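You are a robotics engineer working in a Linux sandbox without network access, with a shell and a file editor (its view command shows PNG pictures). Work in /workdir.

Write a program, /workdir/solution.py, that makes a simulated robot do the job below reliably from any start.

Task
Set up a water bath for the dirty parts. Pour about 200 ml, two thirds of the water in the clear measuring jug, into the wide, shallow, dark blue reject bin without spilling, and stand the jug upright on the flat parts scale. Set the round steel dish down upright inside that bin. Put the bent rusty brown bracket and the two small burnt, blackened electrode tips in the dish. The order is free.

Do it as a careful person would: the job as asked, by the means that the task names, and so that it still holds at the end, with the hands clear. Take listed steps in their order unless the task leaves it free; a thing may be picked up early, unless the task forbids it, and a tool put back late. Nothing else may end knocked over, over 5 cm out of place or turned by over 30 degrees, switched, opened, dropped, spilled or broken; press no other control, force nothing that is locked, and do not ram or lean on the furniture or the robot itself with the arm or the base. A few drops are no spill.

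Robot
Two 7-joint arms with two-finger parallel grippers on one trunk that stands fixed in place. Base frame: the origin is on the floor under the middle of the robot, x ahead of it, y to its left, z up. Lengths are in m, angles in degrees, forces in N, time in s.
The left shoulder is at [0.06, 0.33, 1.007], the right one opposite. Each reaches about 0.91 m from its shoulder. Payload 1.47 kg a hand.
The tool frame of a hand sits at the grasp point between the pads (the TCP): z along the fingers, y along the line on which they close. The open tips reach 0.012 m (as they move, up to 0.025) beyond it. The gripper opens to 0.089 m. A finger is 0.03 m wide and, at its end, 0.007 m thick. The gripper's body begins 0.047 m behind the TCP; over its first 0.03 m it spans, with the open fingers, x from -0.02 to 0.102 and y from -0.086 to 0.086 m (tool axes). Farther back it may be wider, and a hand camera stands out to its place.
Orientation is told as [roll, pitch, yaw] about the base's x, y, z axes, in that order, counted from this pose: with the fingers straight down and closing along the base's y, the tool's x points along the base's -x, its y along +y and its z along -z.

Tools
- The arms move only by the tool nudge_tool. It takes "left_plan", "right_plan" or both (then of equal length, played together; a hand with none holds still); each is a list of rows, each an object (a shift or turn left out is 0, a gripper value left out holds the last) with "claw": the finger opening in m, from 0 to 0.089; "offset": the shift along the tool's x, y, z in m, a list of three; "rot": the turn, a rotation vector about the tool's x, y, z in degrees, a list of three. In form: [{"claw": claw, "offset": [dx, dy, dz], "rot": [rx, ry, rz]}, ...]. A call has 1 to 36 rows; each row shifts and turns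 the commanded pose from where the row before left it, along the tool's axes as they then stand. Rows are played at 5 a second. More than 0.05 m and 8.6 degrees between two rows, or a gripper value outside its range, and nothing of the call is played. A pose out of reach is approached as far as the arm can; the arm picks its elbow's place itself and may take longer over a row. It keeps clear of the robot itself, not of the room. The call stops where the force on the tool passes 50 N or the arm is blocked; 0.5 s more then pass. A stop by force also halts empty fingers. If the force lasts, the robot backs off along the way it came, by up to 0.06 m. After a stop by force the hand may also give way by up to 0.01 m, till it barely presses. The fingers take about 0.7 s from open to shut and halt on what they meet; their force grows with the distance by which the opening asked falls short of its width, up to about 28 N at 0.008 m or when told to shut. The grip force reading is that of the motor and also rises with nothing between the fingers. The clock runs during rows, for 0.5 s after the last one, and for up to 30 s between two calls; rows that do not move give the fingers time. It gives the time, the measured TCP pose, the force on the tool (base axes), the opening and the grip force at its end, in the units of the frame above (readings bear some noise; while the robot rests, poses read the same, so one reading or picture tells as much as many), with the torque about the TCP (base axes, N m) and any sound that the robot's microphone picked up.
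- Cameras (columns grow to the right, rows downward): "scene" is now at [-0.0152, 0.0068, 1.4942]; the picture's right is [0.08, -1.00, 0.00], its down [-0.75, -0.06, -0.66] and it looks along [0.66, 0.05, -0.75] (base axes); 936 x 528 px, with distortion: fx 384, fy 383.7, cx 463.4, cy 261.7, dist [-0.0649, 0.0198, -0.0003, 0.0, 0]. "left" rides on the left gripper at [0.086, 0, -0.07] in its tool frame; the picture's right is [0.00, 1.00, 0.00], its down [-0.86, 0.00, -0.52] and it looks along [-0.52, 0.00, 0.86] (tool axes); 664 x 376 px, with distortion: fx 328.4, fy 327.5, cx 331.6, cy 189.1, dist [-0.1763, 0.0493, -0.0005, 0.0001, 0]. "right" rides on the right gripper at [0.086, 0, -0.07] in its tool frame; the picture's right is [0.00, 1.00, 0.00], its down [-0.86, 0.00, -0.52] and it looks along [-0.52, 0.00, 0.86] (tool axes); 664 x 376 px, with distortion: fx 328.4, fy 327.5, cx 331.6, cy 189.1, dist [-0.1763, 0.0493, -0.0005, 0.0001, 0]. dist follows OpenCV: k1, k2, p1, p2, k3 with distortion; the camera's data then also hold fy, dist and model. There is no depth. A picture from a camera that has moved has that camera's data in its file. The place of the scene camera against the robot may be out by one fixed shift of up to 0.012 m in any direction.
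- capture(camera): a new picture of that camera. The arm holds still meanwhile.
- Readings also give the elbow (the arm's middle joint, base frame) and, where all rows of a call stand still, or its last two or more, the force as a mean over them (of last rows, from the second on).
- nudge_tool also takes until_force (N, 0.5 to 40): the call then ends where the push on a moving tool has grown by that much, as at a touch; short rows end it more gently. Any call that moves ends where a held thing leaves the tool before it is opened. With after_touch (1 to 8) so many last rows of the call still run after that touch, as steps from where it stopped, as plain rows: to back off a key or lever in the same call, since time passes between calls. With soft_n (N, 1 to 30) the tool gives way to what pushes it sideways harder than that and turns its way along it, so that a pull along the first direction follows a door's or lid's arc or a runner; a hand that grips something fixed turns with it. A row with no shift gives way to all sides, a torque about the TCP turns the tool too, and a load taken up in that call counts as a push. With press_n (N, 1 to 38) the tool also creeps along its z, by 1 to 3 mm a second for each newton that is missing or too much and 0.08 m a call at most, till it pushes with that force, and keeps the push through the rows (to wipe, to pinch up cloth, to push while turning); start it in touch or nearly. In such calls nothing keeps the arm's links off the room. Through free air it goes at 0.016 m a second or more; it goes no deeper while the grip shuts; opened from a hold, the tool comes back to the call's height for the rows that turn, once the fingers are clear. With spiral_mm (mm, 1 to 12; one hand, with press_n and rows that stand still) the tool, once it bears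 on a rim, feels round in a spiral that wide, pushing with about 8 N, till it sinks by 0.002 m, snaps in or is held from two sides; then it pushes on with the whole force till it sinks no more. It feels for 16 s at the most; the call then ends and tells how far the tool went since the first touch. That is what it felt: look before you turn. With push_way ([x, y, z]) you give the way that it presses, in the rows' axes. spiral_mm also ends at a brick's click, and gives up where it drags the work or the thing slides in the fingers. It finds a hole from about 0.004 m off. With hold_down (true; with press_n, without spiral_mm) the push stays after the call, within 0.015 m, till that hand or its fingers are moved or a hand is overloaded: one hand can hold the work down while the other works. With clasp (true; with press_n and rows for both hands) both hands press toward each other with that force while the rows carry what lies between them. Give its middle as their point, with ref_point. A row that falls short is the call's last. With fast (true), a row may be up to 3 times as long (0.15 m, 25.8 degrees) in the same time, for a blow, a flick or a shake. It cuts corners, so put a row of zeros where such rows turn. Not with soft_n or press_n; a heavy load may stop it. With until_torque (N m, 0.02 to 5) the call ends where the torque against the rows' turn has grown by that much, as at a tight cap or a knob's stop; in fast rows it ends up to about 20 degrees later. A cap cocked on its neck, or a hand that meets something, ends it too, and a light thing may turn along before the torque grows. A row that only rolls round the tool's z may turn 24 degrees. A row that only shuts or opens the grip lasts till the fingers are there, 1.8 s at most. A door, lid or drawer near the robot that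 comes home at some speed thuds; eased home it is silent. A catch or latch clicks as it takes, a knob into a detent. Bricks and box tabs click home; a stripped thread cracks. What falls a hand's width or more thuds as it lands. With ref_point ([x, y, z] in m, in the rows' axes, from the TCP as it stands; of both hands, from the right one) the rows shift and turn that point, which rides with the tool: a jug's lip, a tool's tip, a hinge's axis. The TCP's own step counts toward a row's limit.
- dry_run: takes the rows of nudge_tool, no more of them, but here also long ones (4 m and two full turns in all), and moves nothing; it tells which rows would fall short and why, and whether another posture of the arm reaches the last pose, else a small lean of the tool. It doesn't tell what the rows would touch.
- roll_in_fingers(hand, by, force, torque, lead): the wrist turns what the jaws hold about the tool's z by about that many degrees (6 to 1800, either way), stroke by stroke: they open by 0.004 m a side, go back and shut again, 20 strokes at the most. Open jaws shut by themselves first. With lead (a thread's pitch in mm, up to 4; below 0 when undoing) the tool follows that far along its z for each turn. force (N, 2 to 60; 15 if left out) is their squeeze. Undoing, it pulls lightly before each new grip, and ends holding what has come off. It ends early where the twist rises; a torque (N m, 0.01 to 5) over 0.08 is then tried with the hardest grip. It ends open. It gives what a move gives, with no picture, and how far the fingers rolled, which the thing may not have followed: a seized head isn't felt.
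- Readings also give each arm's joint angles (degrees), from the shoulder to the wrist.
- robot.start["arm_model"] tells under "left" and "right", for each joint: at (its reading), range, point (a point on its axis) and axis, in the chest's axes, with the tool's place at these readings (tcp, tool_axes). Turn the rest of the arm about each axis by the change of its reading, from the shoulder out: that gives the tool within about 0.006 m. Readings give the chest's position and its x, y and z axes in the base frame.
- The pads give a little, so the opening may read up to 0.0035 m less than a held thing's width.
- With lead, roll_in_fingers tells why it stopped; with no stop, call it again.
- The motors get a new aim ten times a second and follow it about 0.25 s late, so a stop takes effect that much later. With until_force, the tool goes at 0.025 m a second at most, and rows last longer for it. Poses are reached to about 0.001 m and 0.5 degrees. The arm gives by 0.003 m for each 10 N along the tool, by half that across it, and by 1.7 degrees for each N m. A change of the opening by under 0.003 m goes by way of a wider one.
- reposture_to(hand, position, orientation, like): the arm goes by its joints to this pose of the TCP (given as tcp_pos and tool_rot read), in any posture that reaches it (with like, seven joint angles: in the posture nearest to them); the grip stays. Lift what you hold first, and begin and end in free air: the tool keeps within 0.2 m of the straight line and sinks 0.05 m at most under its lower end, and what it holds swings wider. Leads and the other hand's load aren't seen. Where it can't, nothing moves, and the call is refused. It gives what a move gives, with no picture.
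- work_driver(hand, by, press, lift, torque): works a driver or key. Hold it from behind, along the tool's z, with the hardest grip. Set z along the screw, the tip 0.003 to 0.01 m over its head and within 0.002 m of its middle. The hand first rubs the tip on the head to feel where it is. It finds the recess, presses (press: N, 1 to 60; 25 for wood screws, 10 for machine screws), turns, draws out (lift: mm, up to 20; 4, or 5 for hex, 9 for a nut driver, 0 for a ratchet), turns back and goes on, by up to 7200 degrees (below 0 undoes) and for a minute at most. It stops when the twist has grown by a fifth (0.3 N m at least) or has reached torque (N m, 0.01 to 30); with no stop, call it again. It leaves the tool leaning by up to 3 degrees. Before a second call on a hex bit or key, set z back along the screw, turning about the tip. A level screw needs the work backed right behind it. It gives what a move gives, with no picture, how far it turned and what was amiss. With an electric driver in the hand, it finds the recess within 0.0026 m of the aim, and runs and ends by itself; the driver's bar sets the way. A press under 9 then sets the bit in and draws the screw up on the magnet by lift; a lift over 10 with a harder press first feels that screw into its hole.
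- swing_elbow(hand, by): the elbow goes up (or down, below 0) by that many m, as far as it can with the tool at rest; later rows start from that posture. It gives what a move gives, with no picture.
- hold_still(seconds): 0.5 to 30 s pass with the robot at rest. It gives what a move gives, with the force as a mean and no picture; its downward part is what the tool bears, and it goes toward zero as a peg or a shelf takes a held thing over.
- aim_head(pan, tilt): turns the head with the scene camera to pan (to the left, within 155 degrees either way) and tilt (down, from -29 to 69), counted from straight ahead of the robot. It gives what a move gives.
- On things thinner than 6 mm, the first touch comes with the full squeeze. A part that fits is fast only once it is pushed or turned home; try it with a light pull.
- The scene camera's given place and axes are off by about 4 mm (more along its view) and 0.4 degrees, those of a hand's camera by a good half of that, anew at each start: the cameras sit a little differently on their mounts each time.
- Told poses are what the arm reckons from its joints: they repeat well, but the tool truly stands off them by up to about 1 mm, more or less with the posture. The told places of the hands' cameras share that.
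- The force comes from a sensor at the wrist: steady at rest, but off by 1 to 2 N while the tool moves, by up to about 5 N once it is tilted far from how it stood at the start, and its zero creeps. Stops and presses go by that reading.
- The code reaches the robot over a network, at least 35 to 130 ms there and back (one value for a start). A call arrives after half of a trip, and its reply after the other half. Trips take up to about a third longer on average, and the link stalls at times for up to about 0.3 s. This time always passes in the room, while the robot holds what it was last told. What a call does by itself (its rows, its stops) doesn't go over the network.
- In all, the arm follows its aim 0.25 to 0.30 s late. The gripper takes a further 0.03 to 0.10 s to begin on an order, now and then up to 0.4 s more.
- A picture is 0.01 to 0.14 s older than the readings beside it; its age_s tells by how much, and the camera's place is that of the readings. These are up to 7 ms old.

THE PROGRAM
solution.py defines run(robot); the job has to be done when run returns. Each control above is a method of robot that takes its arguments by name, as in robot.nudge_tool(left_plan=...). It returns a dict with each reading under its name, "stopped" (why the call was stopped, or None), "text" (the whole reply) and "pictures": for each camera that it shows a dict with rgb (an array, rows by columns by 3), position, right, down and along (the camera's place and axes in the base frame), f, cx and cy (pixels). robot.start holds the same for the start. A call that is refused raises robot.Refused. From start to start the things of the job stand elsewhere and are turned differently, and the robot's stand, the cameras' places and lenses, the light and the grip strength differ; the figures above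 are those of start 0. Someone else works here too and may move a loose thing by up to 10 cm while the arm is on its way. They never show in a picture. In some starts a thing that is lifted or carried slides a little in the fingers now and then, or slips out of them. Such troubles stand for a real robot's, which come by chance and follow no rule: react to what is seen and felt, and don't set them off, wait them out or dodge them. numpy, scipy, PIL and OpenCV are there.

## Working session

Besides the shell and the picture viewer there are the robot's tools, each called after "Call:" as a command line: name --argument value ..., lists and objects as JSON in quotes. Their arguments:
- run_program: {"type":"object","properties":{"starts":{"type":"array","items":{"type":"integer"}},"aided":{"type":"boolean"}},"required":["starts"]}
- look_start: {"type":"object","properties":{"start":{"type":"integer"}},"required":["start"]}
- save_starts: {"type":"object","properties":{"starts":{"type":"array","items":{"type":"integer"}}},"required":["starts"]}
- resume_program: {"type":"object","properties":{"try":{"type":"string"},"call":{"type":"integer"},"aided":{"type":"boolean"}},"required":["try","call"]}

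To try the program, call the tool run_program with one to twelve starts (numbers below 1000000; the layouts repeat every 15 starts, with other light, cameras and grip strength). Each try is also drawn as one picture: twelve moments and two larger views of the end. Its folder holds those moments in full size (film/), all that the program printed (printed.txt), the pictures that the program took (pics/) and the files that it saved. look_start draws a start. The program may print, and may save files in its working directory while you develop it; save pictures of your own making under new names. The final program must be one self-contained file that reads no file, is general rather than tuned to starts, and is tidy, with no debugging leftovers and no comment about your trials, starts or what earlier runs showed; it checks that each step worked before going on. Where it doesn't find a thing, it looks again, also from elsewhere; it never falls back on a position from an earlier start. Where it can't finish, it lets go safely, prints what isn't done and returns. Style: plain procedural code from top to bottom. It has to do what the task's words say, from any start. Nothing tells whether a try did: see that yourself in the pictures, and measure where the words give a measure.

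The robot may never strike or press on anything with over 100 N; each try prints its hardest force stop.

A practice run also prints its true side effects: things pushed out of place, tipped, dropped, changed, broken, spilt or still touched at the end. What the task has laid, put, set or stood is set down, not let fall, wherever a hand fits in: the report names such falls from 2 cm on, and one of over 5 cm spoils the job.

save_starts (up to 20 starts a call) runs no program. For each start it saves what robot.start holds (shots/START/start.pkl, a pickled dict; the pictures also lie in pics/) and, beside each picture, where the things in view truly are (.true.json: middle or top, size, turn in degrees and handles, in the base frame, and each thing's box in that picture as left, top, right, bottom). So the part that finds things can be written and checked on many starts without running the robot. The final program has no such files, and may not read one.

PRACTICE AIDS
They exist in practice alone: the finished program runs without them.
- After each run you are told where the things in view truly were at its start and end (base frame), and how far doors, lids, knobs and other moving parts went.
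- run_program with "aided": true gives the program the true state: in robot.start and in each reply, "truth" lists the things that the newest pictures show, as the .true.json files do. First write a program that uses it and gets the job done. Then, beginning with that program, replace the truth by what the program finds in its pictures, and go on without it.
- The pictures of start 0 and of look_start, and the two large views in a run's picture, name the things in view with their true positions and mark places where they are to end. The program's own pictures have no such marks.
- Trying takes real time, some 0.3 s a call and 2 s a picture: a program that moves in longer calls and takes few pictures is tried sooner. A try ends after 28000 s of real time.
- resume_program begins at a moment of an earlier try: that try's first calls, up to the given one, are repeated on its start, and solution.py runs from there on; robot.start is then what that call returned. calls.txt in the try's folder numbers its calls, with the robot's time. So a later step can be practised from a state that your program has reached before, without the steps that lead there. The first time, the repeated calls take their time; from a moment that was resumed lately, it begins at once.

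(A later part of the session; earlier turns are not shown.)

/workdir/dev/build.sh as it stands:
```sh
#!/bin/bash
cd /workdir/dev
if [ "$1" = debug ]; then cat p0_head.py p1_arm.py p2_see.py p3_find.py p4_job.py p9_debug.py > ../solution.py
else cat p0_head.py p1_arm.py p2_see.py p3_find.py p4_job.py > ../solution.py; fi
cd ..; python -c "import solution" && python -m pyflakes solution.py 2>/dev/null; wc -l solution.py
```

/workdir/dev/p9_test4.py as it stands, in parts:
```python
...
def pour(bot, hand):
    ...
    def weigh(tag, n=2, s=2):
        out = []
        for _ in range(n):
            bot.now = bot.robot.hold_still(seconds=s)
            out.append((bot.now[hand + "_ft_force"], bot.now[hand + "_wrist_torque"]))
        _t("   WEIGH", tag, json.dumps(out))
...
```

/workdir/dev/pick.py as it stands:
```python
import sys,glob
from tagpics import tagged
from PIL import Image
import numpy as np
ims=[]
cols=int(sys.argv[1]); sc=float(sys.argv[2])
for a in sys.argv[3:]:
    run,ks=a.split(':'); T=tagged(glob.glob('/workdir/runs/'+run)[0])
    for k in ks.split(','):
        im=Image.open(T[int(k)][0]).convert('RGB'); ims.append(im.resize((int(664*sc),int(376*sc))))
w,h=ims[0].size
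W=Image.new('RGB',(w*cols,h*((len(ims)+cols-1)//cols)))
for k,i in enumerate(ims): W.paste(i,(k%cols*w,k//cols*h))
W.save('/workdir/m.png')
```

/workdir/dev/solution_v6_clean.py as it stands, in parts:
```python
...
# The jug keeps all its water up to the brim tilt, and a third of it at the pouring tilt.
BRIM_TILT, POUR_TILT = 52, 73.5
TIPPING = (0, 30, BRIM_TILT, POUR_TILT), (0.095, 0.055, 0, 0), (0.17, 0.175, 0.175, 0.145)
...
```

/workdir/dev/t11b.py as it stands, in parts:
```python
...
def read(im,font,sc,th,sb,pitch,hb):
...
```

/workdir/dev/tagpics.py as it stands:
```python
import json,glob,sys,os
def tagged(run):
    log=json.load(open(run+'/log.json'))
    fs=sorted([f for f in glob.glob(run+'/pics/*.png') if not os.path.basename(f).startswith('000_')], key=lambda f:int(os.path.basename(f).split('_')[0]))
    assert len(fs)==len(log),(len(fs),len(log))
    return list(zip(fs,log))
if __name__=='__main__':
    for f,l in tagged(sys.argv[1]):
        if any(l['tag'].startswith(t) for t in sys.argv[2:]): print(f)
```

Call:
run_program --starts '[135,132,129,115,127,136]' --aided true

```text
start 135: the program ran to its end; ended at 172 s after 87 calls; force stops 0; side effects: none; picture: runs/034_start135/film.png
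truly, at the start (base frame, m): measuring jug middle [0.67, -0.281, 0.972], turned 46.0 degrees; blue reject bin middle [0.659, -0.05, 0.95], turned -89.0 degrees; parts scale pan top [0.642, -0.5, 0.918], turned 90.0 degrees; steel parts dish middle [0.749, 0.303, 0.921], turned -133.0 degrees; reject bin top [0.659, -0.05, 0.904], turned -89.0 degrees; bent rusty bracket middle [0.569, 0.41, 0.911], turned 8.0 degrees; burnt electrode tip middle [0.747, 0.446, 0.909], turned 48.0 degrees; burnt electrode tip middle [0.724, 0.506, 0.909], turned -165.0 degrees
truly, at the end (base frame, m): measuring jug middle [0.643, -0.532, 0.99], turned -91.0 degrees; blue reject bin middle [0.659, -0.05, 0.95], turned -89.0 degrees; parts scale pan top [0.642, -0.5, 0.918], turned 90.0 degrees; steel parts dish middle [0.749, 0.303, 0.921], turned -133.0 degrees; reject bin top [0.659, -0.05, 0.904], turned -89.0 degrees; bent rusty bracket middle [0.569, 0.41, 0.911], turned 8.0 degrees; burnt electrode tip middle [0.747, 0.446, 0.909], turned 48.0 degrees; burnt electrode tip middle [0.724, 0.506, 0.909], turned -165.0 degrees
truly, parts that move: parts scale tare button slides from 0 (shut) to 2 (open) mm: -0 at the start, -0 to -0 on the way, -0 at the end
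The water bath is set up.
clock 172.3 pictures 18 water 80

start 132: the program ran to its end; ended at 247 s after 126 calls; force stops 0; side effects: none; picture: runs/034_start132/film.png
truly, at the start (base frame, m): measuring jug middle [0.565, -0.055, 0.972], turned 2.0 degrees; blue reject bin middle [0.579, 0.231, 0.95], turned -176.0 degrees; parts scale pan top [0.642, -0.259, 0.918], turned 90.0 degrees; steel parts dish middle [0.63, 0.521, 0.921], turned 90.0 degrees; reject bin top [0.579, 0.231, 0.904], turned -176.0 degrees; bent rusty bracket middle [0.835, 0.328, 0.911], turned -95.0 degrees; burnt electrode tip middle [0.57, 0.697, 0.909], turned 150.0 degrees; burnt electrode tip middle [0.513, 0.542, 0.909], turned -65.0 degrees
truly, at the end (base frame, m): measuring jug middle [0.655, -0.267, 0.99], turned -3.0 degrees; blue reject bin middle [0.579, 0.231, 0.95], turned -176.0 degrees; parts scale pan top [0.642, -0.259, 0.918], turned 90.0 degrees; steel parts dish middle [0.63, 0.521, 0.921], turned 90.0 degrees; reject bin top [0.579, 0.231, 0.904], turned -176.0 degrees; bent rusty bracket middle [0.835, 0.328, 0.911], turned -95.0 degrees; burnt electrode tip middle [0.57, 0.697, 0.909], turned 150.0 degrees; burnt electrode tip middle [0.513, 0.542, 0.909], turned -65.0 degrees
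truly, parts that move: parts scale tare button slides from 0 (shut) to 2 (open) mm: -0 at the start, -0 to -0 on the way, -0 at the end
Trouble: the jug has slid in the fingers.
The water bath is set up.
clock 247.1 pictures 26 water 91

start 129: the program ran to its end; ended at 281 s after 148 calls; force stops 0; side effects: none; picture: runs/034_start129/film.png
truly, at the start (base frame, m): measuring jug middle [0.534, -0.11, 0.972], turned 152.0 degrees; blue reject bin middle [0.616, 0.174, 0.95], turned -110.0 degrees; parts scale pan top [0.592, -0.304, 0.918], turned 90.0 degrees; steel parts dish middle [0.588, 0.489, 0.921], turned 8.0 degrees; reject bin top [0.616, 0.174, 0.904], turned -110.0 degrees; bent rusty bracket middle [0.9, 0.336, 0.911], turned -32.0 degrees; burnt electrode tip middle [0.464, 0.527, 0.909], turned -145.0 degrees; burnt electrode tip middle [0.485, 0.731, 0.909], turned 93.0 degrees
truly, at the end (base frame, m): measuring jug middle [0.573, -0.294, 0.99], turned 156.0 degrees; blue reject bin middle [0.616, 0.174, 0.95], turned -110.0 degrees; parts scale pan top [0.592, -0.304, 0.918], turned 90.0 degrees; steel parts dish middle [0.588, 0.489, 0.921], turned 8.0 degrees; reject bin top [0.616, 0.174, 0.904], turned -110.0 degrees; bent rusty bracket middle [0.9, 0.336, 0.911], turned -32.0 degrees; burnt electrode tip middle [0.464, 0.527, 0.909], turned -145.0 degrees; burnt electrode tip middle [0.485, 0.731, 0.909], turned 93.0 degrees
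truly, parts that move: parts scale tare button slides from 0 (shut) to 2 (open) mm: -0 at the start, -0 to -0 on the way, -0 at the end
The water bath is set up.
clock 280.8 pictures 31 water 101

start 115: the program ran to its end; ended at 186 s after 89 calls; force stops 0; side effects: none; picture: runs/034_start115/film.png
truly, at the start (base frame, m): measuring jug middle [0.591, -0.395, 0.972], turned 151.0 degrees; blue reject bin middle [0.513, -0.141, 0.95], turned 105.0 degrees; parts scale pan top [0.542, -0.635, 0.918], turned 90.0 degrees; steel parts dish middle [0.526, 0.12, 0.921], turned -90.0 degrees; reject bin top [0.513, -0.141, 0.904], turned 105.0 degrees; bent rusty bracket middle [0.783, 0.158, 0.911], turned -27.0 degrees; burnt electrode tip middle [0.532, 0.457, 0.909], turned -69.0 degrees; burnt electrode tip middle [0.61, 0.322, 0.909], turned 44.0 degrees
truly, at the end (base frame, m): measuring jug middle [0.55, -0.643, 0.99], turned -41.0 degrees; blue reject bin middle [0.513, -0.141, 0.95], turned 105.0 degrees; parts scale pan top [0.542, -0.635, 0.918], turned 90.0 degrees; steel parts dish middle [0.526, 0.12, 0.921], turned -90.0 degrees; reject bin top [0.513, -0.141, 0.904], turned 105.0 degrees; bent rusty bracket middle [0.783, 0.158, 0.911], turned -27.0 degrees; burnt electrode tip middle [0.532, 0.457, 0.909], turned -69.0 degrees; burnt electrode tip middle [0.61, 0.322, 0.909], turned 44.0 degrees
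truly, parts that move: parts scale tare button slides from 0 (shut) to 2 (open) mm: -0 at the start, -0 to -0 on the way, -0 at the end
The water bath is set up.
clock 186.0 pictures 19 water 118

start 127: the program ran to its end; ended at 177 s after 86 calls; force stops 0; side effects: none; picture: runs/034_start127/film.png
truly, at the start (base frame, m): measuring jug middle [0.517, -0.33, 0.972], turned -164.0 degrees; blue reject bin middle [0.512, 0.05, 0.95], turned 180.0 degrees; parts scale pan top [0.592, -0.544, 0.918], turned 90.0 degrees; steel parts dish middle [0.739, 0.242, 0.921], turned -123.0 degrees; reject bin top [0.512, 0.05, 0.904], turned 180.0 degrees; bent rusty bracket middle [0.819, 0.434, 0.911], turned 68.0 degrees; burnt electrode tip middle [0.462, 0.566, 0.909], turned 140.0 degrees; burnt electrode tip middle [0.689, 0.56, 0.909], turned 55.0 degrees
truly, at the end (base frame, m): measuring jug middle [0.589, -0.562, 0.99], turned -89.0 degrees; blue reject bin middle [0.512, 0.05, 0.95], turned 179.0 degrees; parts scale pan top [0.592, -0.544, 0.918], turned 90.0 degrees; steel parts dish middle [0.739, 0.242, 0.921], turned -123.0 degrees; reject bin top [0.512, 0.05, 0.904], turned 179.0 degrees; bent rusty bracket middle [0.819, 0.434, 0.911], turned 68.0 degrees; burnt electrode tip middle [0.462, 0.566, 0.909], turned 140.0 degrees; burnt electrode tip middle [0.689, 0.56, 0.909], turned 55.0 degrees
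truly, parts that move: parts scale tare button slides from 0 (shut) to 2 (open) mm: -0 at the start, -0 to -0 on the way, -0 at the end
The water bath is set up.
clock 176.7 pictures 18 water 91

start 136: the program ran to its end; ended at 171 s after 86 calls; force stops 0; side effects: none; picture: runs/034_start136/film.png
truly, at the start (base frame, m): measuring jug middle [0.68, 0.274, 0.972], turned -122.0 degrees; blue reject bin middle [0.427, 0.496, 0.95], turned -24.0 degrees; parts scale pan top [0.783, 0.124, 0.918], turned 135.0 degrees; steel parts dish middle [0.223, 0.668, 0.921], turned 135.0 degrees; reject bin top [0.427, 0.496, 0.904], turned -24.0 degrees; bent rusty bracket middle [0.266, 0.967, 0.911], turned -10.0 degrees
truly, at the end (base frame, m): measuring jug middle [0.794, 0.109, 0.99], turned -56.0 degrees; blue reject bin middle [0.427, 0.496, 0.95], turned -24.0 degrees; parts scale pan top [0.783, 0.124, 0.918], turned 135.0 degrees; reject bin top [0.427, 0.496, 0.904], turned -24.0 degrees; bent rusty bracket middle [0.266, 0.967, 0.911], turned -10.0 degrees
truly, parts that move: parts scale tare button slides from 0 (shut) to 2 (open) mm: -0 at the start, -0 to -0 on the way, -0 at the end
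The water bath is set up.
clock 171.2 pictures 18 water 85
```

```bash
cd /workdir && grep -A12 "WEIGH up0" runs/034_start135/trace.txt | head -24 | cut -c1-400; python - <<'E'
import glob,re,json,numpy as np
for r in sorted(glob.glob('runs/034_*')):
    t=open(r+'/trace.txt').read(); print(r, re.findall(r'DISPLAY (\d+)',t), re.findall(r'TROUBLE.*',t))
    for m in re.finditer(r'([\d.]+)    WEIGH (\S+) (.*)',t):
        v=json.loads(m.group(3)); print('  ',m.group(1),m.group(2),[f[0][2] for f in v], v[-1])
E
```

```text
  82.7    WEIGH up0 [[[0.2, 0.0, -4.3], [-0.03, 0.28, 0.0]], [[0.2, 0.1, -4.5], [-0.05, 0.27, 0.0]]]
  82.7 clock: 82.7
left_tcp_pos: [0.0343, 0.629, 1.2994]
left_tool_rot: [-0.1, 0.0, -85.1]
left_ft_force: [0.1, 0.0, -0.2]
left_mean force: [0.24, -0.1, -0.21]
left_wrist_torque: [0.01, 0.02, 0.0]
left_finger_gap: 0.0888
left_grip_force: 0.1
left_joint angles: [-90.7, -15.9, -2.8, 74.9, -1.0, 121.0, 1.1]
left_elbow: [0.058, 0.3, 1.303]
right_tcp_pos: [0.6253, -0.2724, 1.0512]
right_tool_rot: [-4.5, 29.5, 102.9]
runs/034_start115 ['278', '278'] []
   96.1 up0 [-4.4, -4.4] [[-0.2, 0.2, -4.4], [-0.04, -0.29, 0.0]]
   105.9 brim0 [-3.7, -3.9] [[0.3, 0.0, -3.9], [0.28, -0.16, -0.05]]
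   120.4 70 [-1.8, -1.8, -1.5] [[0.4, 0.2, -1.5], [0.36, -0.04, -0.08]]
   128.2 brim1 [-2.1, -2.2] [[0.1, 0.1, -2.2], [0.2, -0.09, -0.03]]
   141.4 73 [-1.8, -1.8, -1.7] [[0.5, 0.6, -1.7], [0.29, -0.04, -0.11]]
   149.6 brim2 [-2.0, -2.0] [[0.3, -0.1, -2.0], [0.2, -0.07, -0.06]]
   159.4 up1 [-2.7, -2.8] [[-0.2, -0.2, -2.8], [0.02, -0.17, -0.01]]
runs/034_start127 ['251', '251'] []
   85.2 up0 [-4.5, -4.5] [[-0.1, 0.1, -4.5], [-0.16, 0.2, -0.01]]
   95.2 brim0 [-4.8, -5.0] [[0.1, 2.8, -5.0], [-0.21, 0.2, -0.03]]
   110.1 70 [-3.3, -3.2, -3.1] [[0.5, 3.9, -3.1], [-0.11, 0.15, -0.09]]
   118.1 brim1 [-3.0, -3.3] [[0.3, 2.6, -3.3], [-0.23, 0.15, -0.04]]
   131.7 73 [-2.7, -2.7, -2.7] [[0.5, 3.9, -2.7], [-0.08, 0.12, -0.09]]
   140.0 brim2 [-3.0, -3.1] [[0.5, 2.8, -3.1], [-0.29, 0.16, -0.07]]
   150.0 up1 [-2.7, -2.7] [[-0.2, 0.4, -2.7], [-0.14, 0.08, -0.01]]
runs/034_start129 ['261', '261'] ['TROUBLE None']
   95.8 up0 [-5.1, -4.9] [[0.0, 0.1, -4.9], [0.01, 0.24, -0.02]]
   105.5 brim0 [-4.7, -4.9] [[0.3, 0.0, -4.9], [0.16, 0.23, 0.0]]
   120.0 70 [-3.5, -3.4, -3.3] [[0.2, 0.4, -3.3], [0.05, 0.16, 0.03]]
   127.9 brim1 [-3.5, -3.3] [[0.0, 0.2, -3.3], [0.05, 0.14, 0.02]]
   141.2 73 [-2.9, -2.9, -2.9] [[0.2, 0.1, -2.9], [0.06, 0.15, 0.0]]
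   149.5 brim2 [-3.1, -3.3] [[0.3, 0.1, -3.3], [0.01, 0.19, -0.03]]
   159.3 up1 [-3.3, -3.2] [[-0.3, 0.2, -3.2], [0.01, 0.09, -0.04]]
runs/034_start132 ['251', '251'] ["TROUBLE Trouble('the jug has slid in the fingers')"]
   90.8 up0 [-4.2, -4.2] [[-0.2, 0.1, -4.2], [-0.25, 0.06, 0.0]]
   100.8 brim0 [-3.8, -3.7] [[0.2, -0.6, -3.7], [0.09, 0.3, 0.05]]
   115.6 70 [-2.3, -2.3, -2.1] [[0.3, 0.0, -2.1], [0.1, 0.25, -0.02]]
   123.8 brim1 [-2.3, -2.3] [[0.1, -0.3, -2.3], [0.06, 0.2, 0.02]]
   137.5 73 [-2.2, -2.0, -2.0] [[-0.3, -0.5, -2.0], [0.08, 0.19, 0.09]]
   146.2 brim2 [-2.1, -2.0] [[-0.1, 0.1, -2.0], [0.03, 0.15, 0.01]]
   156.3 up1 [-2.1, -2.0] [[-0.1, -0.1, -2.0], [-0.09, 0.04, 0.01]]
runs/034_start135 ['240', '240'] []
   82.7 up0 [-4.3, -4.5] [[0.2, 0.1, -4.5], [-0.05, 0.27, 0.0]]
   92.5 brim0 [-4.3, -4.1] [[0.6, 0.2, -4.1], [0.22, 0.36, -0.08]]
   107.1 70 [-2.9, -2.8, -2.6] [[0.9, 0.3, -2.6], [0.15, 0.18, -0.13]]
   115.0 brim1 [-2.7, -2.5] [[0.5, 0.0, -2.5], [0.14, 0.23, -0.05]]
   128.6 73 [-2.1, -2.3, -2.1] [[0.9, -0.1, -2.1], [0.15, 0.15, -0.1]]
   137.0 brim2 [-2.1, -2.1] [[0.6, 0.1, -2.1], [0.11, 0.2, -0.08]]
   147.0 up1 [-2.2, -2.2] [[0.0, -0.3, -2.2], [0.04, 0.15, 0.02]]
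runs/034_start136 ['245', '245'] []
   77.2 up0 [-4.9, -5.0] [[0.3, -0.3, -5.0], [-0.17, 0.16, 0.0]]
   87.1 brim0 [-5.5, -5.6] [[1.0, -0.7, -5.6], [-0.06, 0.23, -0.03]]
   101.8 70 [-4.5, -4.3, -4.3] [[1.3, -0.8, -4.3], [-0.11, 0.04, -0.04]]
   109.9 brim1 [-4.0, -3.9] [[1.0, -0.7, -3.9], [-0.06, 0.12, -0.03]]
   123.7 73 [-3.7, -3.7, -3.6] [[1.3, -0.6, -3.6], [-0.09, 0.02, -0.05]]
   132.2 brim2 [-3.4, -3.3] [[0.9, -0.7, -3.3], [-0.06, 0.09, -0.02]]
   142.3 up1 [-2.8, -2.8] [[0.3, -0.3, -2.8], [-0.08, 0.09, 0.01]]
```

```bash
cd /workdir/dev && sed -i 's/bot.now\[hand + "_ft_force"\], bot.now\[hand + "_wrist_torque"\]/bot.now[hand + "_mean force"], bot.now[hand + "_wrist_torque"]/' p9_test4.py && ./build.sh debug; cat p9_test4.py >> ../solution.py; grep -A30 "WEIGH up0" ../runs/034_start135/trace.txt | sed -n 12,26p | cut -c1-300
```

```text
1624 solution.py
right_tcp_pos: [0.6253, -0.2724, 1.0512]
right_tool_rot: [-4.5, 29.5, 102.9]
right_ft_force: [0.2, 0.1, -4.5]
right_mean force: [0.21, -0.09, -4.34]
right_wrist_torque: [-0.05, 0.27, 0.0]
right_finger_gap: 0.0072
right_grip_force: 27.9
right_joint angles: [16.5, 13.7, 0.9, 91.0, -31.1, 75.0, 101.3]
right_elbow: [0.175, -0.2953, 1.2789]
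chest position: [0.0002, 0.0001, 1.0069]
chest axes: [[1.0, 0.0, -0.0001], [0.0, 1.0, 0.0], [0.0001, 0.0, 1.0]]
head pan, tilt: [-4.2, 41.9]
  92.5    WEIGH brim0 [[[0.4, 0.1, -4.3], [0.19, 0.35, -0.05]], [[0.6, 0.2, -4.1], [0.22, 0.36, -0.08]]]
  92.5 look #11 right pour<serve_jug
 107.1    WEIGH 70 [[[0.7, 0.2, -2.9], [0.13, 0.2, -0.08]], [[0.7, 0.2, -2.8], [0.11, 0.18, -0.1]], [[0.9, 0.3, -2.6], [0.15, 0.18, -0.13]]]
```

Call:
run_program --starts '[135,132,115,127,136,118,120,122]' --aided true

```text
start 135: the program ran to its end; ended at 175 s after 87 calls; force stops 0; side effects: none; picture: runs/035_start135/film.png
truly, at the start (base frame, m): measuring jug middle [0.67, -0.281, 0.972], turned 46.0 degrees; blue reject bin middle [0.659, -0.05, 0.95], turned -89.0 degrees; parts scale pan top [0.642, -0.5, 0.918], turned 90.0 degrees; steel parts dish middle [0.749, 0.303, 0.921], turned -133.0 degrees; reject bin top [0.659, -0.05, 0.904], turned -89.0 degrees; bent rusty bracket middle [0.569, 0.41, 0.911], turned 8.0 degrees; burnt electrode tip middle [0.747, 0.446, 0.909], turned 48.0 degrees; burnt electrode tip middle [0.724, 0.506, 0.909], turned -165.0 degrees
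truly, at the end (base frame, m): measuring jug middle [0.644, -0.523, 0.99], turned -85.0 degrees; blue reject bin middle [0.659, -0.05, 0.95], turned -89.0 degrees; parts scale pan top [0.642, -0.5, 0.918], turned 90.0 degrees; steel parts dish middle [0.749, 0.303, 0.921], turned -133.0 degrees; reject bin top [0.659, -0.05, 0.904], turned -89.0 degrees; bent rusty bracket middle [0.569, 0.41, 0.911], turned 8.0 degrees; burnt electrode tip middle [0.747, 0.446, 0.909], turned 48.0 degrees; burnt electrode tip middle [0.724, 0.506, 0.909], turned -165.0 degrees
truly, parts that move: parts scale tare button slides from 0 (shut) to 2 (open) mm: -0 at the start, -0 to -0 on the way, -0 at the end
The water bath is set up.
clock 175.1 pictures 18 water 84

start 132: the program ran to its end; ended at 178 s after 87 calls; force stops 0; side effects: none; picture: runs/035_start132/film.png
truly, at the start (base frame, m): measuring jug middle [0.565, -0.055, 0.972], turned 2.0 degrees; blue reject bin middle [0.579, 0.231, 0.95], turned -176.0 degrees; parts scale pan top [0.642, -0.259, 0.918], turned 90.0 degrees; steel parts dish middle [0.63, 0.521, 0.921], turned 90.0 degrees; reject bin top [0.579, 0.231, 0.904], turned -176.0 degrees; bent rusty bracket middle [0.835, 0.328, 0.911], turned -95.0 degrees; burnt electrode tip middle [0.57, 0.697, 0.909], turned 150.0 degrees; burnt electrode tip middle [0.513, 0.542, 0.909], turned -65.0 degrees
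truly, at the end (base frame, m): measuring jug middle [0.655, -0.278, 0.99], turned -61.0 degrees; blue reject bin middle [0.579, 0.231, 0.95], turned -176.0 degrees; parts scale pan top [0.642, -0.259, 0.918], turned 90.0 degrees; steel parts dish middle [0.63, 0.521, 0.921], turned 90.0 degrees; reject bin top [0.579, 0.231, 0.904], turned -176.0 degrees; bent rusty bracket middle [0.835, 0.328, 0.911], turned -95.0 degrees; burnt electrode tip middle [0.57, 0.697, 0.909], turned 150.0 degrees; burnt electrode tip middle [0.513, 0.542, 0.909], turned -65.0 degrees
truly, parts that move: parts scale tare button slides from 0 (shut) to 2 (open) mm: -0 at the start, -0 to -0 on the way, -0 at the end
The water bath is set up.
clock 178.4 pictures 18 water 92

start 115: the program ran to its end; ended at 182 s after 89 calls; force stops 0; side effects: none; picture: runs/035_start115/film.png
truly, at the start (base frame, m): measuring jug middle [0.591, -0.395, 0.972], turned 151.0 degrees; blue reject bin middle [0.513, -0.141, 0.95], turned 105.0 degrees; parts scale pan top [0.542, -0.635, 0.918], turned 90.0 degrees; steel parts dish middle [0.526, 0.12, 0.921], turned -90.0 degrees; reject bin top [0.513, -0.141, 0.904], turned 105.0 degrees; bent rusty bracket middle [0.783, 0.158, 0.911], turned -27.0 degrees; burnt electrode tip middle [0.532, 0.457, 0.909], turned -69.0 degrees; burnt electrode tip middle [0.61, 0.322, 0.909], turned 44.0 degrees
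truly, at the end (base frame, m): measuring jug middle [0.552, -0.644, 0.99], turned -37.0 degrees; blue reject bin middle [0.513, -0.141, 0.95], turned 105.0 degrees; parts scale pan top [0.542, -0.635, 0.918], turned 90.0 degrees; steel parts dish middle [0.526, 0.12, 0.921], turned -90.0 degrees; reject bin top [0.513, -0.141, 0.904], turned 105.0 degrees; bent rusty bracket middle [0.783, 0.158, 0.911], turned -27.0 degrees; burnt electrode tip middle [0.532, 0.457, 0.909], turned -69.0 degrees; burnt electrode tip middle [0.61, 0.322, 0.909], turned 44.0 degrees
truly, parts that move: parts scale tare button slides from 0 (shut) to 2 (open) mm: -0 at the start, -0 to -0 on the way, -0 at the end
The water bath is set up.
clock 182.2 pictures 19 water 91

start 127: the program ran to its end; ended at 176 s after 86 calls; force stops 0; side effects: none; picture: runs/035_start127/film.png
truly, at the start (base frame, m): measuring jug middle [0.517, -0.33, 0.972], turned -164.0 degrees; blue reject bin middle [0.512, 0.05, 0.95], turned 180.0 degrees; parts scale pan top [0.592, -0.544, 0.918], turned 90.0 degrees; steel parts dish middle [0.739, 0.242, 0.921], turned -123.0 degrees; reject bin top [0.512, 0.05, 0.904], turned 180.0 degrees; bent rusty bracket middle [0.819, 0.434, 0.911], turned 68.0 degrees; burnt electrode tip middle [0.462, 0.566, 0.909], turned 140.0 degrees; burnt electrode tip middle [0.689, 0.56, 0.909], turned 55.0 degrees
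truly, at the end (base frame, m): measuring jug middle [0.59, -0.562, 0.99], turned -91.0 degrees; blue reject bin middle [0.512, 0.05, 0.95], turned 179.0 degrees; parts scale pan top [0.592, -0.544, 0.918], turned 90.0 degrees; steel parts dish middle [0.739, 0.242, 0.921], turned -123.0 degrees; reject bin top [0.512, 0.05, 0.904], turned 179.0 degrees; bent rusty bracket middle [0.819, 0.434, 0.911], turned 68.0 degrees; burnt electrode tip middle [0.462, 0.566, 0.909], turned 140.0 degrees; burnt electrode tip middle [0.689, 0.56, 0.909], turned 55.0 degrees
truly, parts that move: parts scale tare button slides from 0 (shut) to 2 (open) mm: -0 at the start, -0 to -0 on the way, -0 at the end
The water bath is set up.
clock 175.5 pictures 18 water 90

start 136: the program ran to its end; ended at 174 s after 86 calls; force stops 0; side effects: none; picture: runs/035_start136/film.png
truly, at the start (base frame, m): measuring jug middle [0.68, 0.274, 0.972], turned -122.0 degrees; blue reject bin middle [0.427, 0.496, 0.95], turned -24.0 degrees; parts scale pan top [0.783, 0.124, 0.918], turned 135.0 degrees; steel parts dish middle [0.223, 0.668, 0.921], turned 135.0 degrees; reject bin top [0.427, 0.496, 0.904], turned -24.0 degrees; bent rusty bracket middle [0.266, 0.967, 0.911], turned -10.0 degrees
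truly, at the end (base frame, m): measuring jug middle [0.794, 0.109, 0.99], turned -56.0 degrees; blue reject bin middle [0.427, 0.496, 0.95], turned -24.0 degrees; parts scale pan top [0.783, 0.124, 0.918], turned 135.0 degrees; reject bin top [0.427, 0.496, 0.904], turned -24.0 degrees; bent rusty bracket middle [0.266, 0.967, 0.911], turned -10.0 degrees
truly, parts that move: parts scale tare button slides from 0 (shut) to 2 (open) mm: -0 at the start, -0 to -0 on the way, -0 at the end
The water bath is set up.
clock 173.8 pictures 18 water 88

start 118: the program ran to its end; ended at 174 s after 89 calls; force stops 0; side effects: none; picture: runs/035_start118/film.png
truly, at the start (base frame, m): measuring jug middle [0.574, -0.364, 0.972], turned 170.0 degrees; blue reject bin middle [0.539, -0.072, 0.95], turned 0.0 degrees; parts scale pan top [0.542, -0.541, 0.918], turned 90.0 degrees; steel parts dish middle [0.618, 0.412, 0.921], turned 29.0 degrees; reject bin top [0.539, -0.072, 0.904], turned 0.0 degrees; bent rusty bracket middle [0.824, 0.083, 0.911], turned 88.0 degrees; burnt electrode tip middle [0.466, 0.564, 0.909], turned 32.0 degrees; burnt electrode tip middle [0.56, 0.58, 0.909], turned -22.0 degrees
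truly, at the end (base frame, m): measuring jug middle [0.528, -0.546, 0.99], turned -76.0 degrees; blue reject bin middle [0.539, -0.072, 0.95], turned 0.0 degrees; parts scale pan top [0.542, -0.541, 0.918], turned 90.0 degrees; steel parts dish middle [0.618, 0.412, 0.921], turned 29.0 degrees; reject bin top [0.539, -0.072, 0.904], turned 0.0 degrees; bent rusty bracket middle [0.824, 0.083, 0.911], turned 88.0 degrees; burnt electrode tip middle [0.466, 0.564, 0.909], turned 32.0 degrees; burnt electrode tip middle [0.56, 0.58, 0.909], turned -22.0 degrees
truly, parts that move: parts scale tare button slides from 0 (shut) to 2 (open) mm: -0 at the start, -0 to -0 on the way, -0 at the end
The water bath is set up.
clock 174.5 pictures 19 water 151

start 120: the program ran to its end; ended at 175 s after 87 calls; force stops 0; side effects: none; picture: runs/035_start120/film.png
truly, at the start (base frame, m): measuring jug middle [0.67, -0.281, 0.972], turned 46.0 degrees; blue reject bin middle [0.659, -0.05, 0.95], turned -90.0 degrees; parts scale pan top [0.642, -0.5, 0.918], turned 90.0 degrees; steel parts dish middle [0.749, 0.303, 0.921], turned -133.0 degrees; reject bin top [0.659, -0.05, 0.904], turned -90.0 degrees; bent rusty bracket middle [0.569, 0.41, 0.911], turned 8.0 degrees; burnt electrode tip middle [0.747, 0.446, 0.909], turned 48.0 degrees; burnt electrode tip middle [0.724, 0.506, 0.909], turned -165.0 degrees
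truly, at the end (base frame, m): measuring jug middle [0.643, -0.519, 0.99], turned -75.0 degrees; blue reject bin middle [0.659, -0.05, 0.95], turned -90.0 degrees; parts scale pan top [0.642, -0.5, 0.918], turned 90.0 degrees; steel parts dish middle [0.749, 0.303, 0.921], turned -133.0 degrees; reject bin top [0.659, -0.05, 0.904], turned -90.0 degrees; bent rusty bracket middle [0.569, 0.41, 0.911], turned 8.0 degrees; burnt electrode tip middle [0.747, 0.446, 0.909], turned 48.0 degrees; burnt electrode tip middle [0.724, 0.506, 0.909], turned -165.0 degrees
truly, parts that move: parts scale tare button slides from 0 (shut) to 2 (open) mm: -0 at the start, -0 to -0 on the way, -0 at the end
The water bath is set up.
clock 174.9 pictures 18 water 87

start 122: the program ran to its end; ended at 183 s after 88 calls; force stops 0; side effects: none; picture: runs/035_start122/film.png
truly, at the start (base frame, m): measuring jug middle [0.58, -0.247, 0.972], turned 168.0 degrees; blue reject bin middle [0.671, 0.101, 0.95], turned 110.0 degrees; parts scale pan top [0.642, -0.43, 0.918], turned 90.0 degrees; steel parts dish middle [0.63, 0.35, 0.921], turned 90.0 degrees; reject bin top [0.671, 0.101, 0.904], turned 110.0 degrees; bent rusty bracket middle [0.817, 0.386, 0.911], turned 47.0 degrees; burnt electrode tip middle [0.702, 0.45, 0.909], turned 10.0 degrees; burnt electrode tip middle [0.641, 0.666, 0.909], turned 142.0 degrees
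truly, at the end (base frame, m): measuring jug middle [0.644, -0.435, 0.99], turned -53.0 degrees; blue reject bin middle [0.671, 0.101, 0.95], turned 110.0 degrees; parts scale pan top [0.642, -0.43, 0.918], turned 90.0 degrees; steel parts dish middle [0.63, 0.35, 0.921], turned 90.0 degrees; reject bin top [0.671, 0.101, 0.904], turned 110.0 degrees; bent rusty bracket middle [0.817, 0.386, 0.911], turned 47.0 degrees; burnt electrode tip middle [0.702, 0.45, 0.909], turned 10.0 degrees; burnt electrode tip middle [0.641, 0.666, 0.909], turned 142.0 degrees
truly, parts that move: parts scale tare button slides from 0 (shut) to 2 (open) mm: -0 at the start, -0 to -0 on the way, -0 at the end
The water bath is set up.
clock 182.5 pictures 19 water 171
```

```bash
cd /workdir && python - <<'E'
import glob,re,json,numpy as np
for r in sorted(glob.glob('runs/035_*')):
    t=open(r+'/trace.txt').read(); d=re.findall(r'DISPLAY (\d+)',t); print(r, 'scale poured',460-int(d[0]), re.findall(r'TROUBLE.*',t))
    W={}
    for m in re.finditer(r'([\d.]+)    WEIGH (\S+) (.*)',t):
        v=json.loads(m.group(3)); W[m.group(2)]=np.array([f[0][2] for f in v]); print('  ',m.group(1),m.group(2),[f[0][2] for f in v], v[-1][0])
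    g=lambda a,b:round((W[a].mean()-W[b].mean())/0.00981)
    print('   => up',g('up1','up0'),'brim',g('brim2','brim0'),'after 70:',g('brim1','brim0'))
E
```

```text
runs/035_start115 scale poured 209 []
   93.6 up0 [-4.43, -4.39] [-0.31, 0.18, -4.39]
   103.3 brim0 [-3.78, -3.76] [0.26, 0.14, -3.76]
   117.6 70 [-2.25, -2.0, -1.88] [0.51, 0.43, -1.88]
   125.4 brim1 [-1.99, -2.12] [0.2, 0.07, -2.12]
   138.6 73 [-1.57, -1.46, -1.45] [0.51, 0.44, -1.45]
   146.8 brim2 [-1.79, -1.75] [0.27, 0.03, -1.75]
   156.7 up1 [-2.53, -2.43] [-0.16, -0.14, -2.43]
   => up 197 brim 204 after 70: 175
runs/035_start118 scale poured 149 []
   86.7 up0 [-4.45, -4.38] [-0.26, 0.0, -4.38]
   97.4 brim0 [-4.72, -4.71] [-0.21, -0.03, -4.71]
   111.7 70 [-3.54, -3.17, -3.16] [-0.32, 0.1, -3.16]
   119.5 brim1 [-3.16, -3.17] [-0.13, 0.21, -3.17]
   132.7 73 [-3.16, -3.19, -3.25] [0.07, 0.13, -3.25]
   140.8 brim2 [-2.99, -3.02] [-0.05, 0.22, -3.02]
   150.8 up1 [-3.01, -3.06] [-0.37, 0.27, -3.06]
   => up 141 brim 174 after 70: 158
runs/035_start120 scale poured 213 []
   85.8 up0 [-5.17, -5.16] [-0.15, 0.09, -5.16]
   95.6 brim0 [-5.73, -5.76] [-0.42, -1.22, -5.76]
   110.1 70 [-4.45, -4.22, -4.18] [-0.35, -1.89, -4.18]
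   118.0 brim1 [-4.19, -4.19] [-0.24, -1.1, -4.19]
   131.3 73 [-3.97, -3.88, -3.82] [-0.21, -1.92, -3.82]
   139.6 brim2 [-3.81, -3.83] [-0.45, -1.17, -3.83]
   149.7 up1 [-3.12, -3.07] [-0.12, 0.14, -3.07]
   => up 211 brim 196 after 70: 159
runs/035_start122 scale poured 129 []
   89.5 up0 [-4.53, -4.55] [0.68, -0.01, -4.55]
   99.4 brim0 [-4.03, -4.06] [0.26, -0.65, -4.06]
   114.1 70 [-3.68, -3.58, -3.59] [0.2, -1.09, -3.59]
   122.3 brim1 [-3.27, -3.02] [0.24, -0.77, -3.02]
   135.9 73 [-3.22, -3.62, -3.64] [0.16, -0.92, -3.64]
   144.3 brim2 [-3.32, -3.32] [0.45, -0.76, -3.32]
   154.4 up1 [-3.16, -3.15] [0.59, 0.06, -3.15]
   => up 141 brim 74 after 70: 92
runs/035_start127 scale poured 210 []
   84.9 up0 [-4.62, -4.63] [0.1, 0.13, -4.63]
   94.7 brim0 [-4.95, -4.83] [0.15, 2.74, -4.83]
   109.2 70 [-3.54, -3.24, -3.17] [0.58, 3.71, -3.17]
   117.2 brim1 [-3.19, -3.11] [0.35, 2.81, -3.11]
   130.6 73 [-3.13, -2.88, -2.86] [0.56, 3.78, -2.86]
   138.9 brim2 [-2.95, -3.01] [0.56, 3.0, -3.01]
   148.9 up1 [-2.43, -2.48] [-0.25, 0.56, -2.48]
   => up 221 brim 195 after 70: 177
runs/035_start132 scale poured 208 []
   86.4 up0 [-4.35, -4.39] [-0.28, 0.08, -4.39]
   96.3 brim0 [-4.05, -4.01] [0.19, -0.24, -4.01]
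   111.2 70 [-2.32, -2.06, -1.98] [-0.01, -0.44, -1.98]
   119.7 brim1 [-2.23, -2.18] [0.2, 0.09, -2.18]
   133.6 73 [-2.08, -1.99, -2.08] [0.08, -0.51, -2.08]
   142.2 brim2 [-2.24, -2.21] [-0.23, 0.0, -2.21]
   152.4 up1 [-2.1, -2.15] [0.39, 0.23, -2.15]
   => up 229 brim 184 after 70: 186
runs/035_start135 scale poured 216 []
   83.7 up0 [-4.36, -4.43] [0.22, -0.1, -4.43]
   94.3 brim0 [-4.27, -4.29] [0.59, 0.09, -4.29]
   108.9 70 [-2.93, -2.72, -2.58] [0.81, 0.2, -2.58]
   117.7 brim1 [-2.59, -2.57] [0.52, 0.03, -2.57]
   131.2 73 [-2.27, -2.11, -2.09] [0.86, 0.1, -2.09]
   139.6 brim2 [-2.04, -2.04] [0.68, 0.03, -2.04]
   149.6 up1 [-2.24, -2.28] [0.13, -0.19, -2.28]
   => up 218 brim 228 after 70: 173
runs/035_start136 scale poured 212 []
   81.6 up0 [-4.9, -4.94] [0.28, -0.37, -4.94]
   91.5 brim0 [-5.57, -5.58] [0.99, -0.69, -5.58]
   106.4 70 [-4.54, -4.35, -4.27] [1.35, -0.83, -4.27]
   114.6 brim1 [-3.79, -3.85] [0.91, -0.63, -3.85]
   128.2 73 [-3.91, -3.78, -3.71] [1.24, -0.62, -3.71]
   136.7 brim2 [-3.5, -3.46] [1.02, -0.64, -3.46]
   146.8 up1 [-2.82, -2.77] [0.14, -0.33, -2.77]
   => up 217 brim 214 after 70: 179
```

```bash
cd /workdir && for s in 118 122; do echo == $s; grep -B9 -A5 "TROUBLE.*no hold" runs/032_start$s/trace.txt | cut -c1-190; done; echo == 124; grep -B4 -A8 "TROUBLE.*bin" runs/032_start124/trace.txt | cut -c1-190
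```

```text
== 118
 135.3 look #16 left view_from<close_in
 135.3    refind bracket True [ 0.825  0.084 87.5  ] on bench  | 0.77@0 0.49@18 0.47@14 0.23@27 0.1s
 135.3    grip opening 0.076 clutter 1.60 0.1s
 135.3    plan take the bracket: cost 3.00
 144.6    move  off [ 0.     0.    -0.001] tcp [0.82  0.084 1.   ] z [ 0.64 -0.03 -0.76] gap 0.076 F [-0.1, 0.0, -0.2] q [23, 43, -5, 66, -15, 33, 27]
 144.6 look #17 left grasp<outer
 144.6    refind bracket True [ 0.824  0.084 87.5  ] on bench  | 0.81@0 0.21@23 0.21@23 0.21@23 0.0s
 148.1    move  off [-0.    -0.001 -0.001] tcp [0.819 0.084 0.936] z [ 0.64 -0.03 -0.77] gap 0.076 F [0.0, 0.0, -0.1] q [24, 46, -7, 71, -16, 25, 30]
 149.5    shut 0.0
 152.7 !! TROUBLE Trouble('the fingers got no hold of the bracket')
 160.4    move  off [-0.     0.001 -0.001] tcp [0.551 0.403 1.096] z [ 0.65  0.09 -0.76] gap 0.0888 F [0.0, 0.2, 0.1] q [-8, -23, 0, 137, 0, 26, 0]
 160.4 look #18 left view_from<close_in
 160.4    refind dish True [0.62  0.412 0.   ] on bench  | 0.89@0 0.30@25 0.30@24 0.26@26 0.0s
 167.7    move  off [ 0.    -0.     0.001] tcp [0.747 0.109 1.071] z [ 0.68 -0.22 -0.7 ] gap 0.0888 F [0.3, -0.2, 0.1] q [17, 20, 1, 96, -1, 19, 1]
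 167.7 look #19 left view_from<close_in
== 122
 236.5    grip opening 0.046 clutter 0.00 0.3s
 236.5    plan take the first tip: cost 0.16
 247.1    move  off [-0.  0. -0.] tcp [0.62  0.468 0.993] z [-0.  0. -1.] gap 0.0456 F [0.3, 0.6, 0.4] q [-16, 20, 2, 86, -1, 74, 61]
 247.1 look #26 left grasp<outer
 247.1    refind first tip True [  0.624   0.474 -47.532] on bench  | 0.60@0 0.55@2 0.46@9 0.38@10 0.0s
 249.0 look #27 left grasp<outer
 249.0    refind first tip True [  0.625   0.474 -47.532] on bench  | 0.61@0 0.52@6 0.43@7 0.42@8 0.0s
 252.8    move  off [-0.    -0.    -0.001] tcp [0.625 0.474 0.928] z [-0.  0. -1.] gap 0.0456 F [0.6, 0.3, 0.0] q [-14, 24, -1, 92, 0, 64, 59]
 254.1    shut 0.0
 257.2 !! TROUBLE Trouble('the fingers got no hold of the first tip')
 263.7    move  off [ 0. -0.  0.] tcp [0.565 0.348 1.097] z [ 0.66  0.02 -0.75] gap 0.0884 F [0.4, 1.0, -0.9] q [-2, -22, 0, 135, 0, 25, 0]
 263.7 look #28 left view_from<close_in
 263.7    refind dish True [0.632 0.351 0.   ] on bench  | 0.85@0 0.72@3 0.35@18 0.32@25 0.0s
 270.1    move  off [-0.     0.001 -0.001] tcp [0.546 0.455 1.069] z [ 0.7   0.17 -0.69] gap 0.0884 F [0.5, 1.1, -0.9] q [-13, -22, -1, 144, 0, 12, 0]
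 270.1 look #29 left view_from<close_in
== 124
  74.6    GRASPED jug tcp [ 0.63  -0.057  1.025] z [ 0.49  0.09 -0.87] gap 0.0075 F [0.8, 0.1, 0.0] q [40, 28, 1, 78, -28, 57, 70]
  76.1 look #10 scene check_bin<serve_jug
  76.1    refind bin False [ 0.694  0.223 -1.875] on bench  | 0.35@135 0.33@69 0.29@28 0.29@28 0.1s
  76.1    refind bin False [ 0.694  0.223 -1.875] on bench  | 0.29@28 0.29@28 0.29@28 0.29@28 0.1s
  76.1 !! TROUBLE Trouble('the bin seems to have been moved')
  79.1    move the force on the tool changed by as much as w off [-0.    -0.     0.008] tcp [ 0.63  -0.057  1.025] z [ 0.49  0.09 -0.87] gap 0.0075 F [1.0, -0.5, 0.4] q [40, 28, 1, 78, -28, 
  93.9 look #11 right view_from<close_in
  93.9    refind scale True [ 0.713 -0.325 -0.75 ] on bench  | 0.62@0 0.38@1 0.24@38 0.23@38 0.1s
  98.0 look #12 right view_from<close_in
  98.0    refind bin True [ 0.693  0.223 -1.5  ] on bench  | 0.92@0 0.92@0 0.70@25 0.70@25 0.1s
 101.4 look #13 right view_from<close_in
 101.4    refind jug True [ 0.651 -0.106 15.95 ] on bench  | 0.62@0 0.24@9 0.21@13 0.13@23 0.0s
 107.8 look #14 right view_from<find_handle
```

```bash
cd /workdir && grep -A3 "look #19" runs/032_start118/trace.txt | cut -c1-160; grep -A3 "look #29" runs/032_start122/trace.txt | cut -c1-160; cd dev && python pick.py 2 1 '032_start118:17,19' '032_start122:27,29'
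```

```text
 167.7 look #19 left view_from<close_in
 167.7    refind bracket True [ 0.781  0.156 98.75 ] on bench  | 0.77@0 0.71@14 0.56@15 0.26@38 0.1s
 175.5    move  off [ 0.     0.001 -0.   ] tcp [0.702 0.176 1.07 ] z [ 0.7  -0.17 -0.69] gap 0.0888 F [0.0, 0.0, -0.3] q [13, 8, 0, 112, 0, 14, 0]
 175.5 look #20 left view_from<close_in
 270.1 look #29 left view_from<close_in
 270.1    refind first tip True [  0.562   0.48  -47.532] on bench  | 0.85@140 0.64@0 0.58@132 -0.22@131 0.0s
 276.5    move  off [ 0. -0.  0.] tcp [0.484 0.457 1.07 ] z [ 0.69  0.21 -0.7 ] gap 0.0884 F [0.5, 1.1, -0.6] q [-16, -36, -1, 153, -2, 17, 2]
 276.5 look #30 left view_from<close_in
```

View /workdir/m.png

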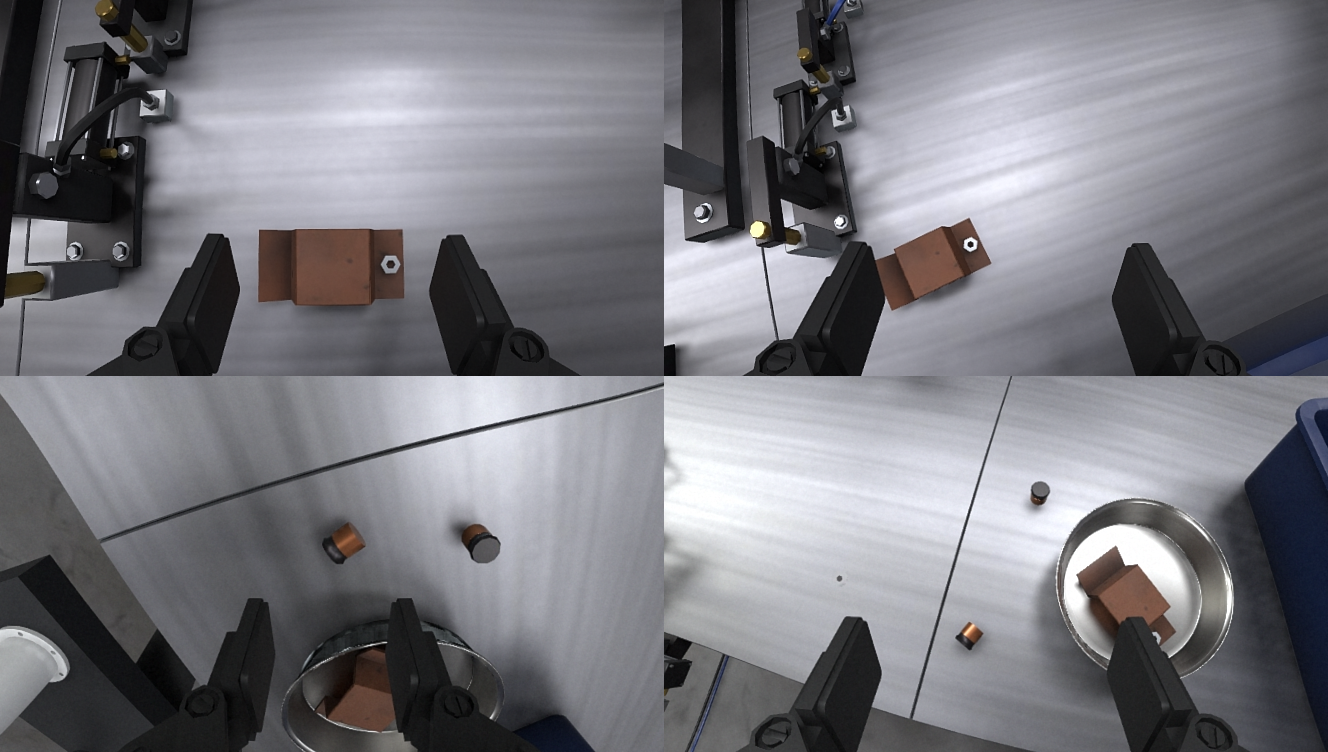

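```bash
cd /workdir/dev && sed -i 's/^BRIM_TILT, POUR_TILT = 52, 73.5/BRIM_TILT, POUR_TILT = 52, 72.5/' p0_head.py && ./build.sh && diff solution_v6_clean.py ../solution.py; md5sum ../solution.py
```

```text
1534 solution.py
46c46
< BRIM_TILT, POUR_TILT = 52, 73.5
---
> BRIM_TILT, POUR_TILT = 52, 72.5
f5d258e8e96550efeb6c1fcc16aa9ff3  ../solution.py
```

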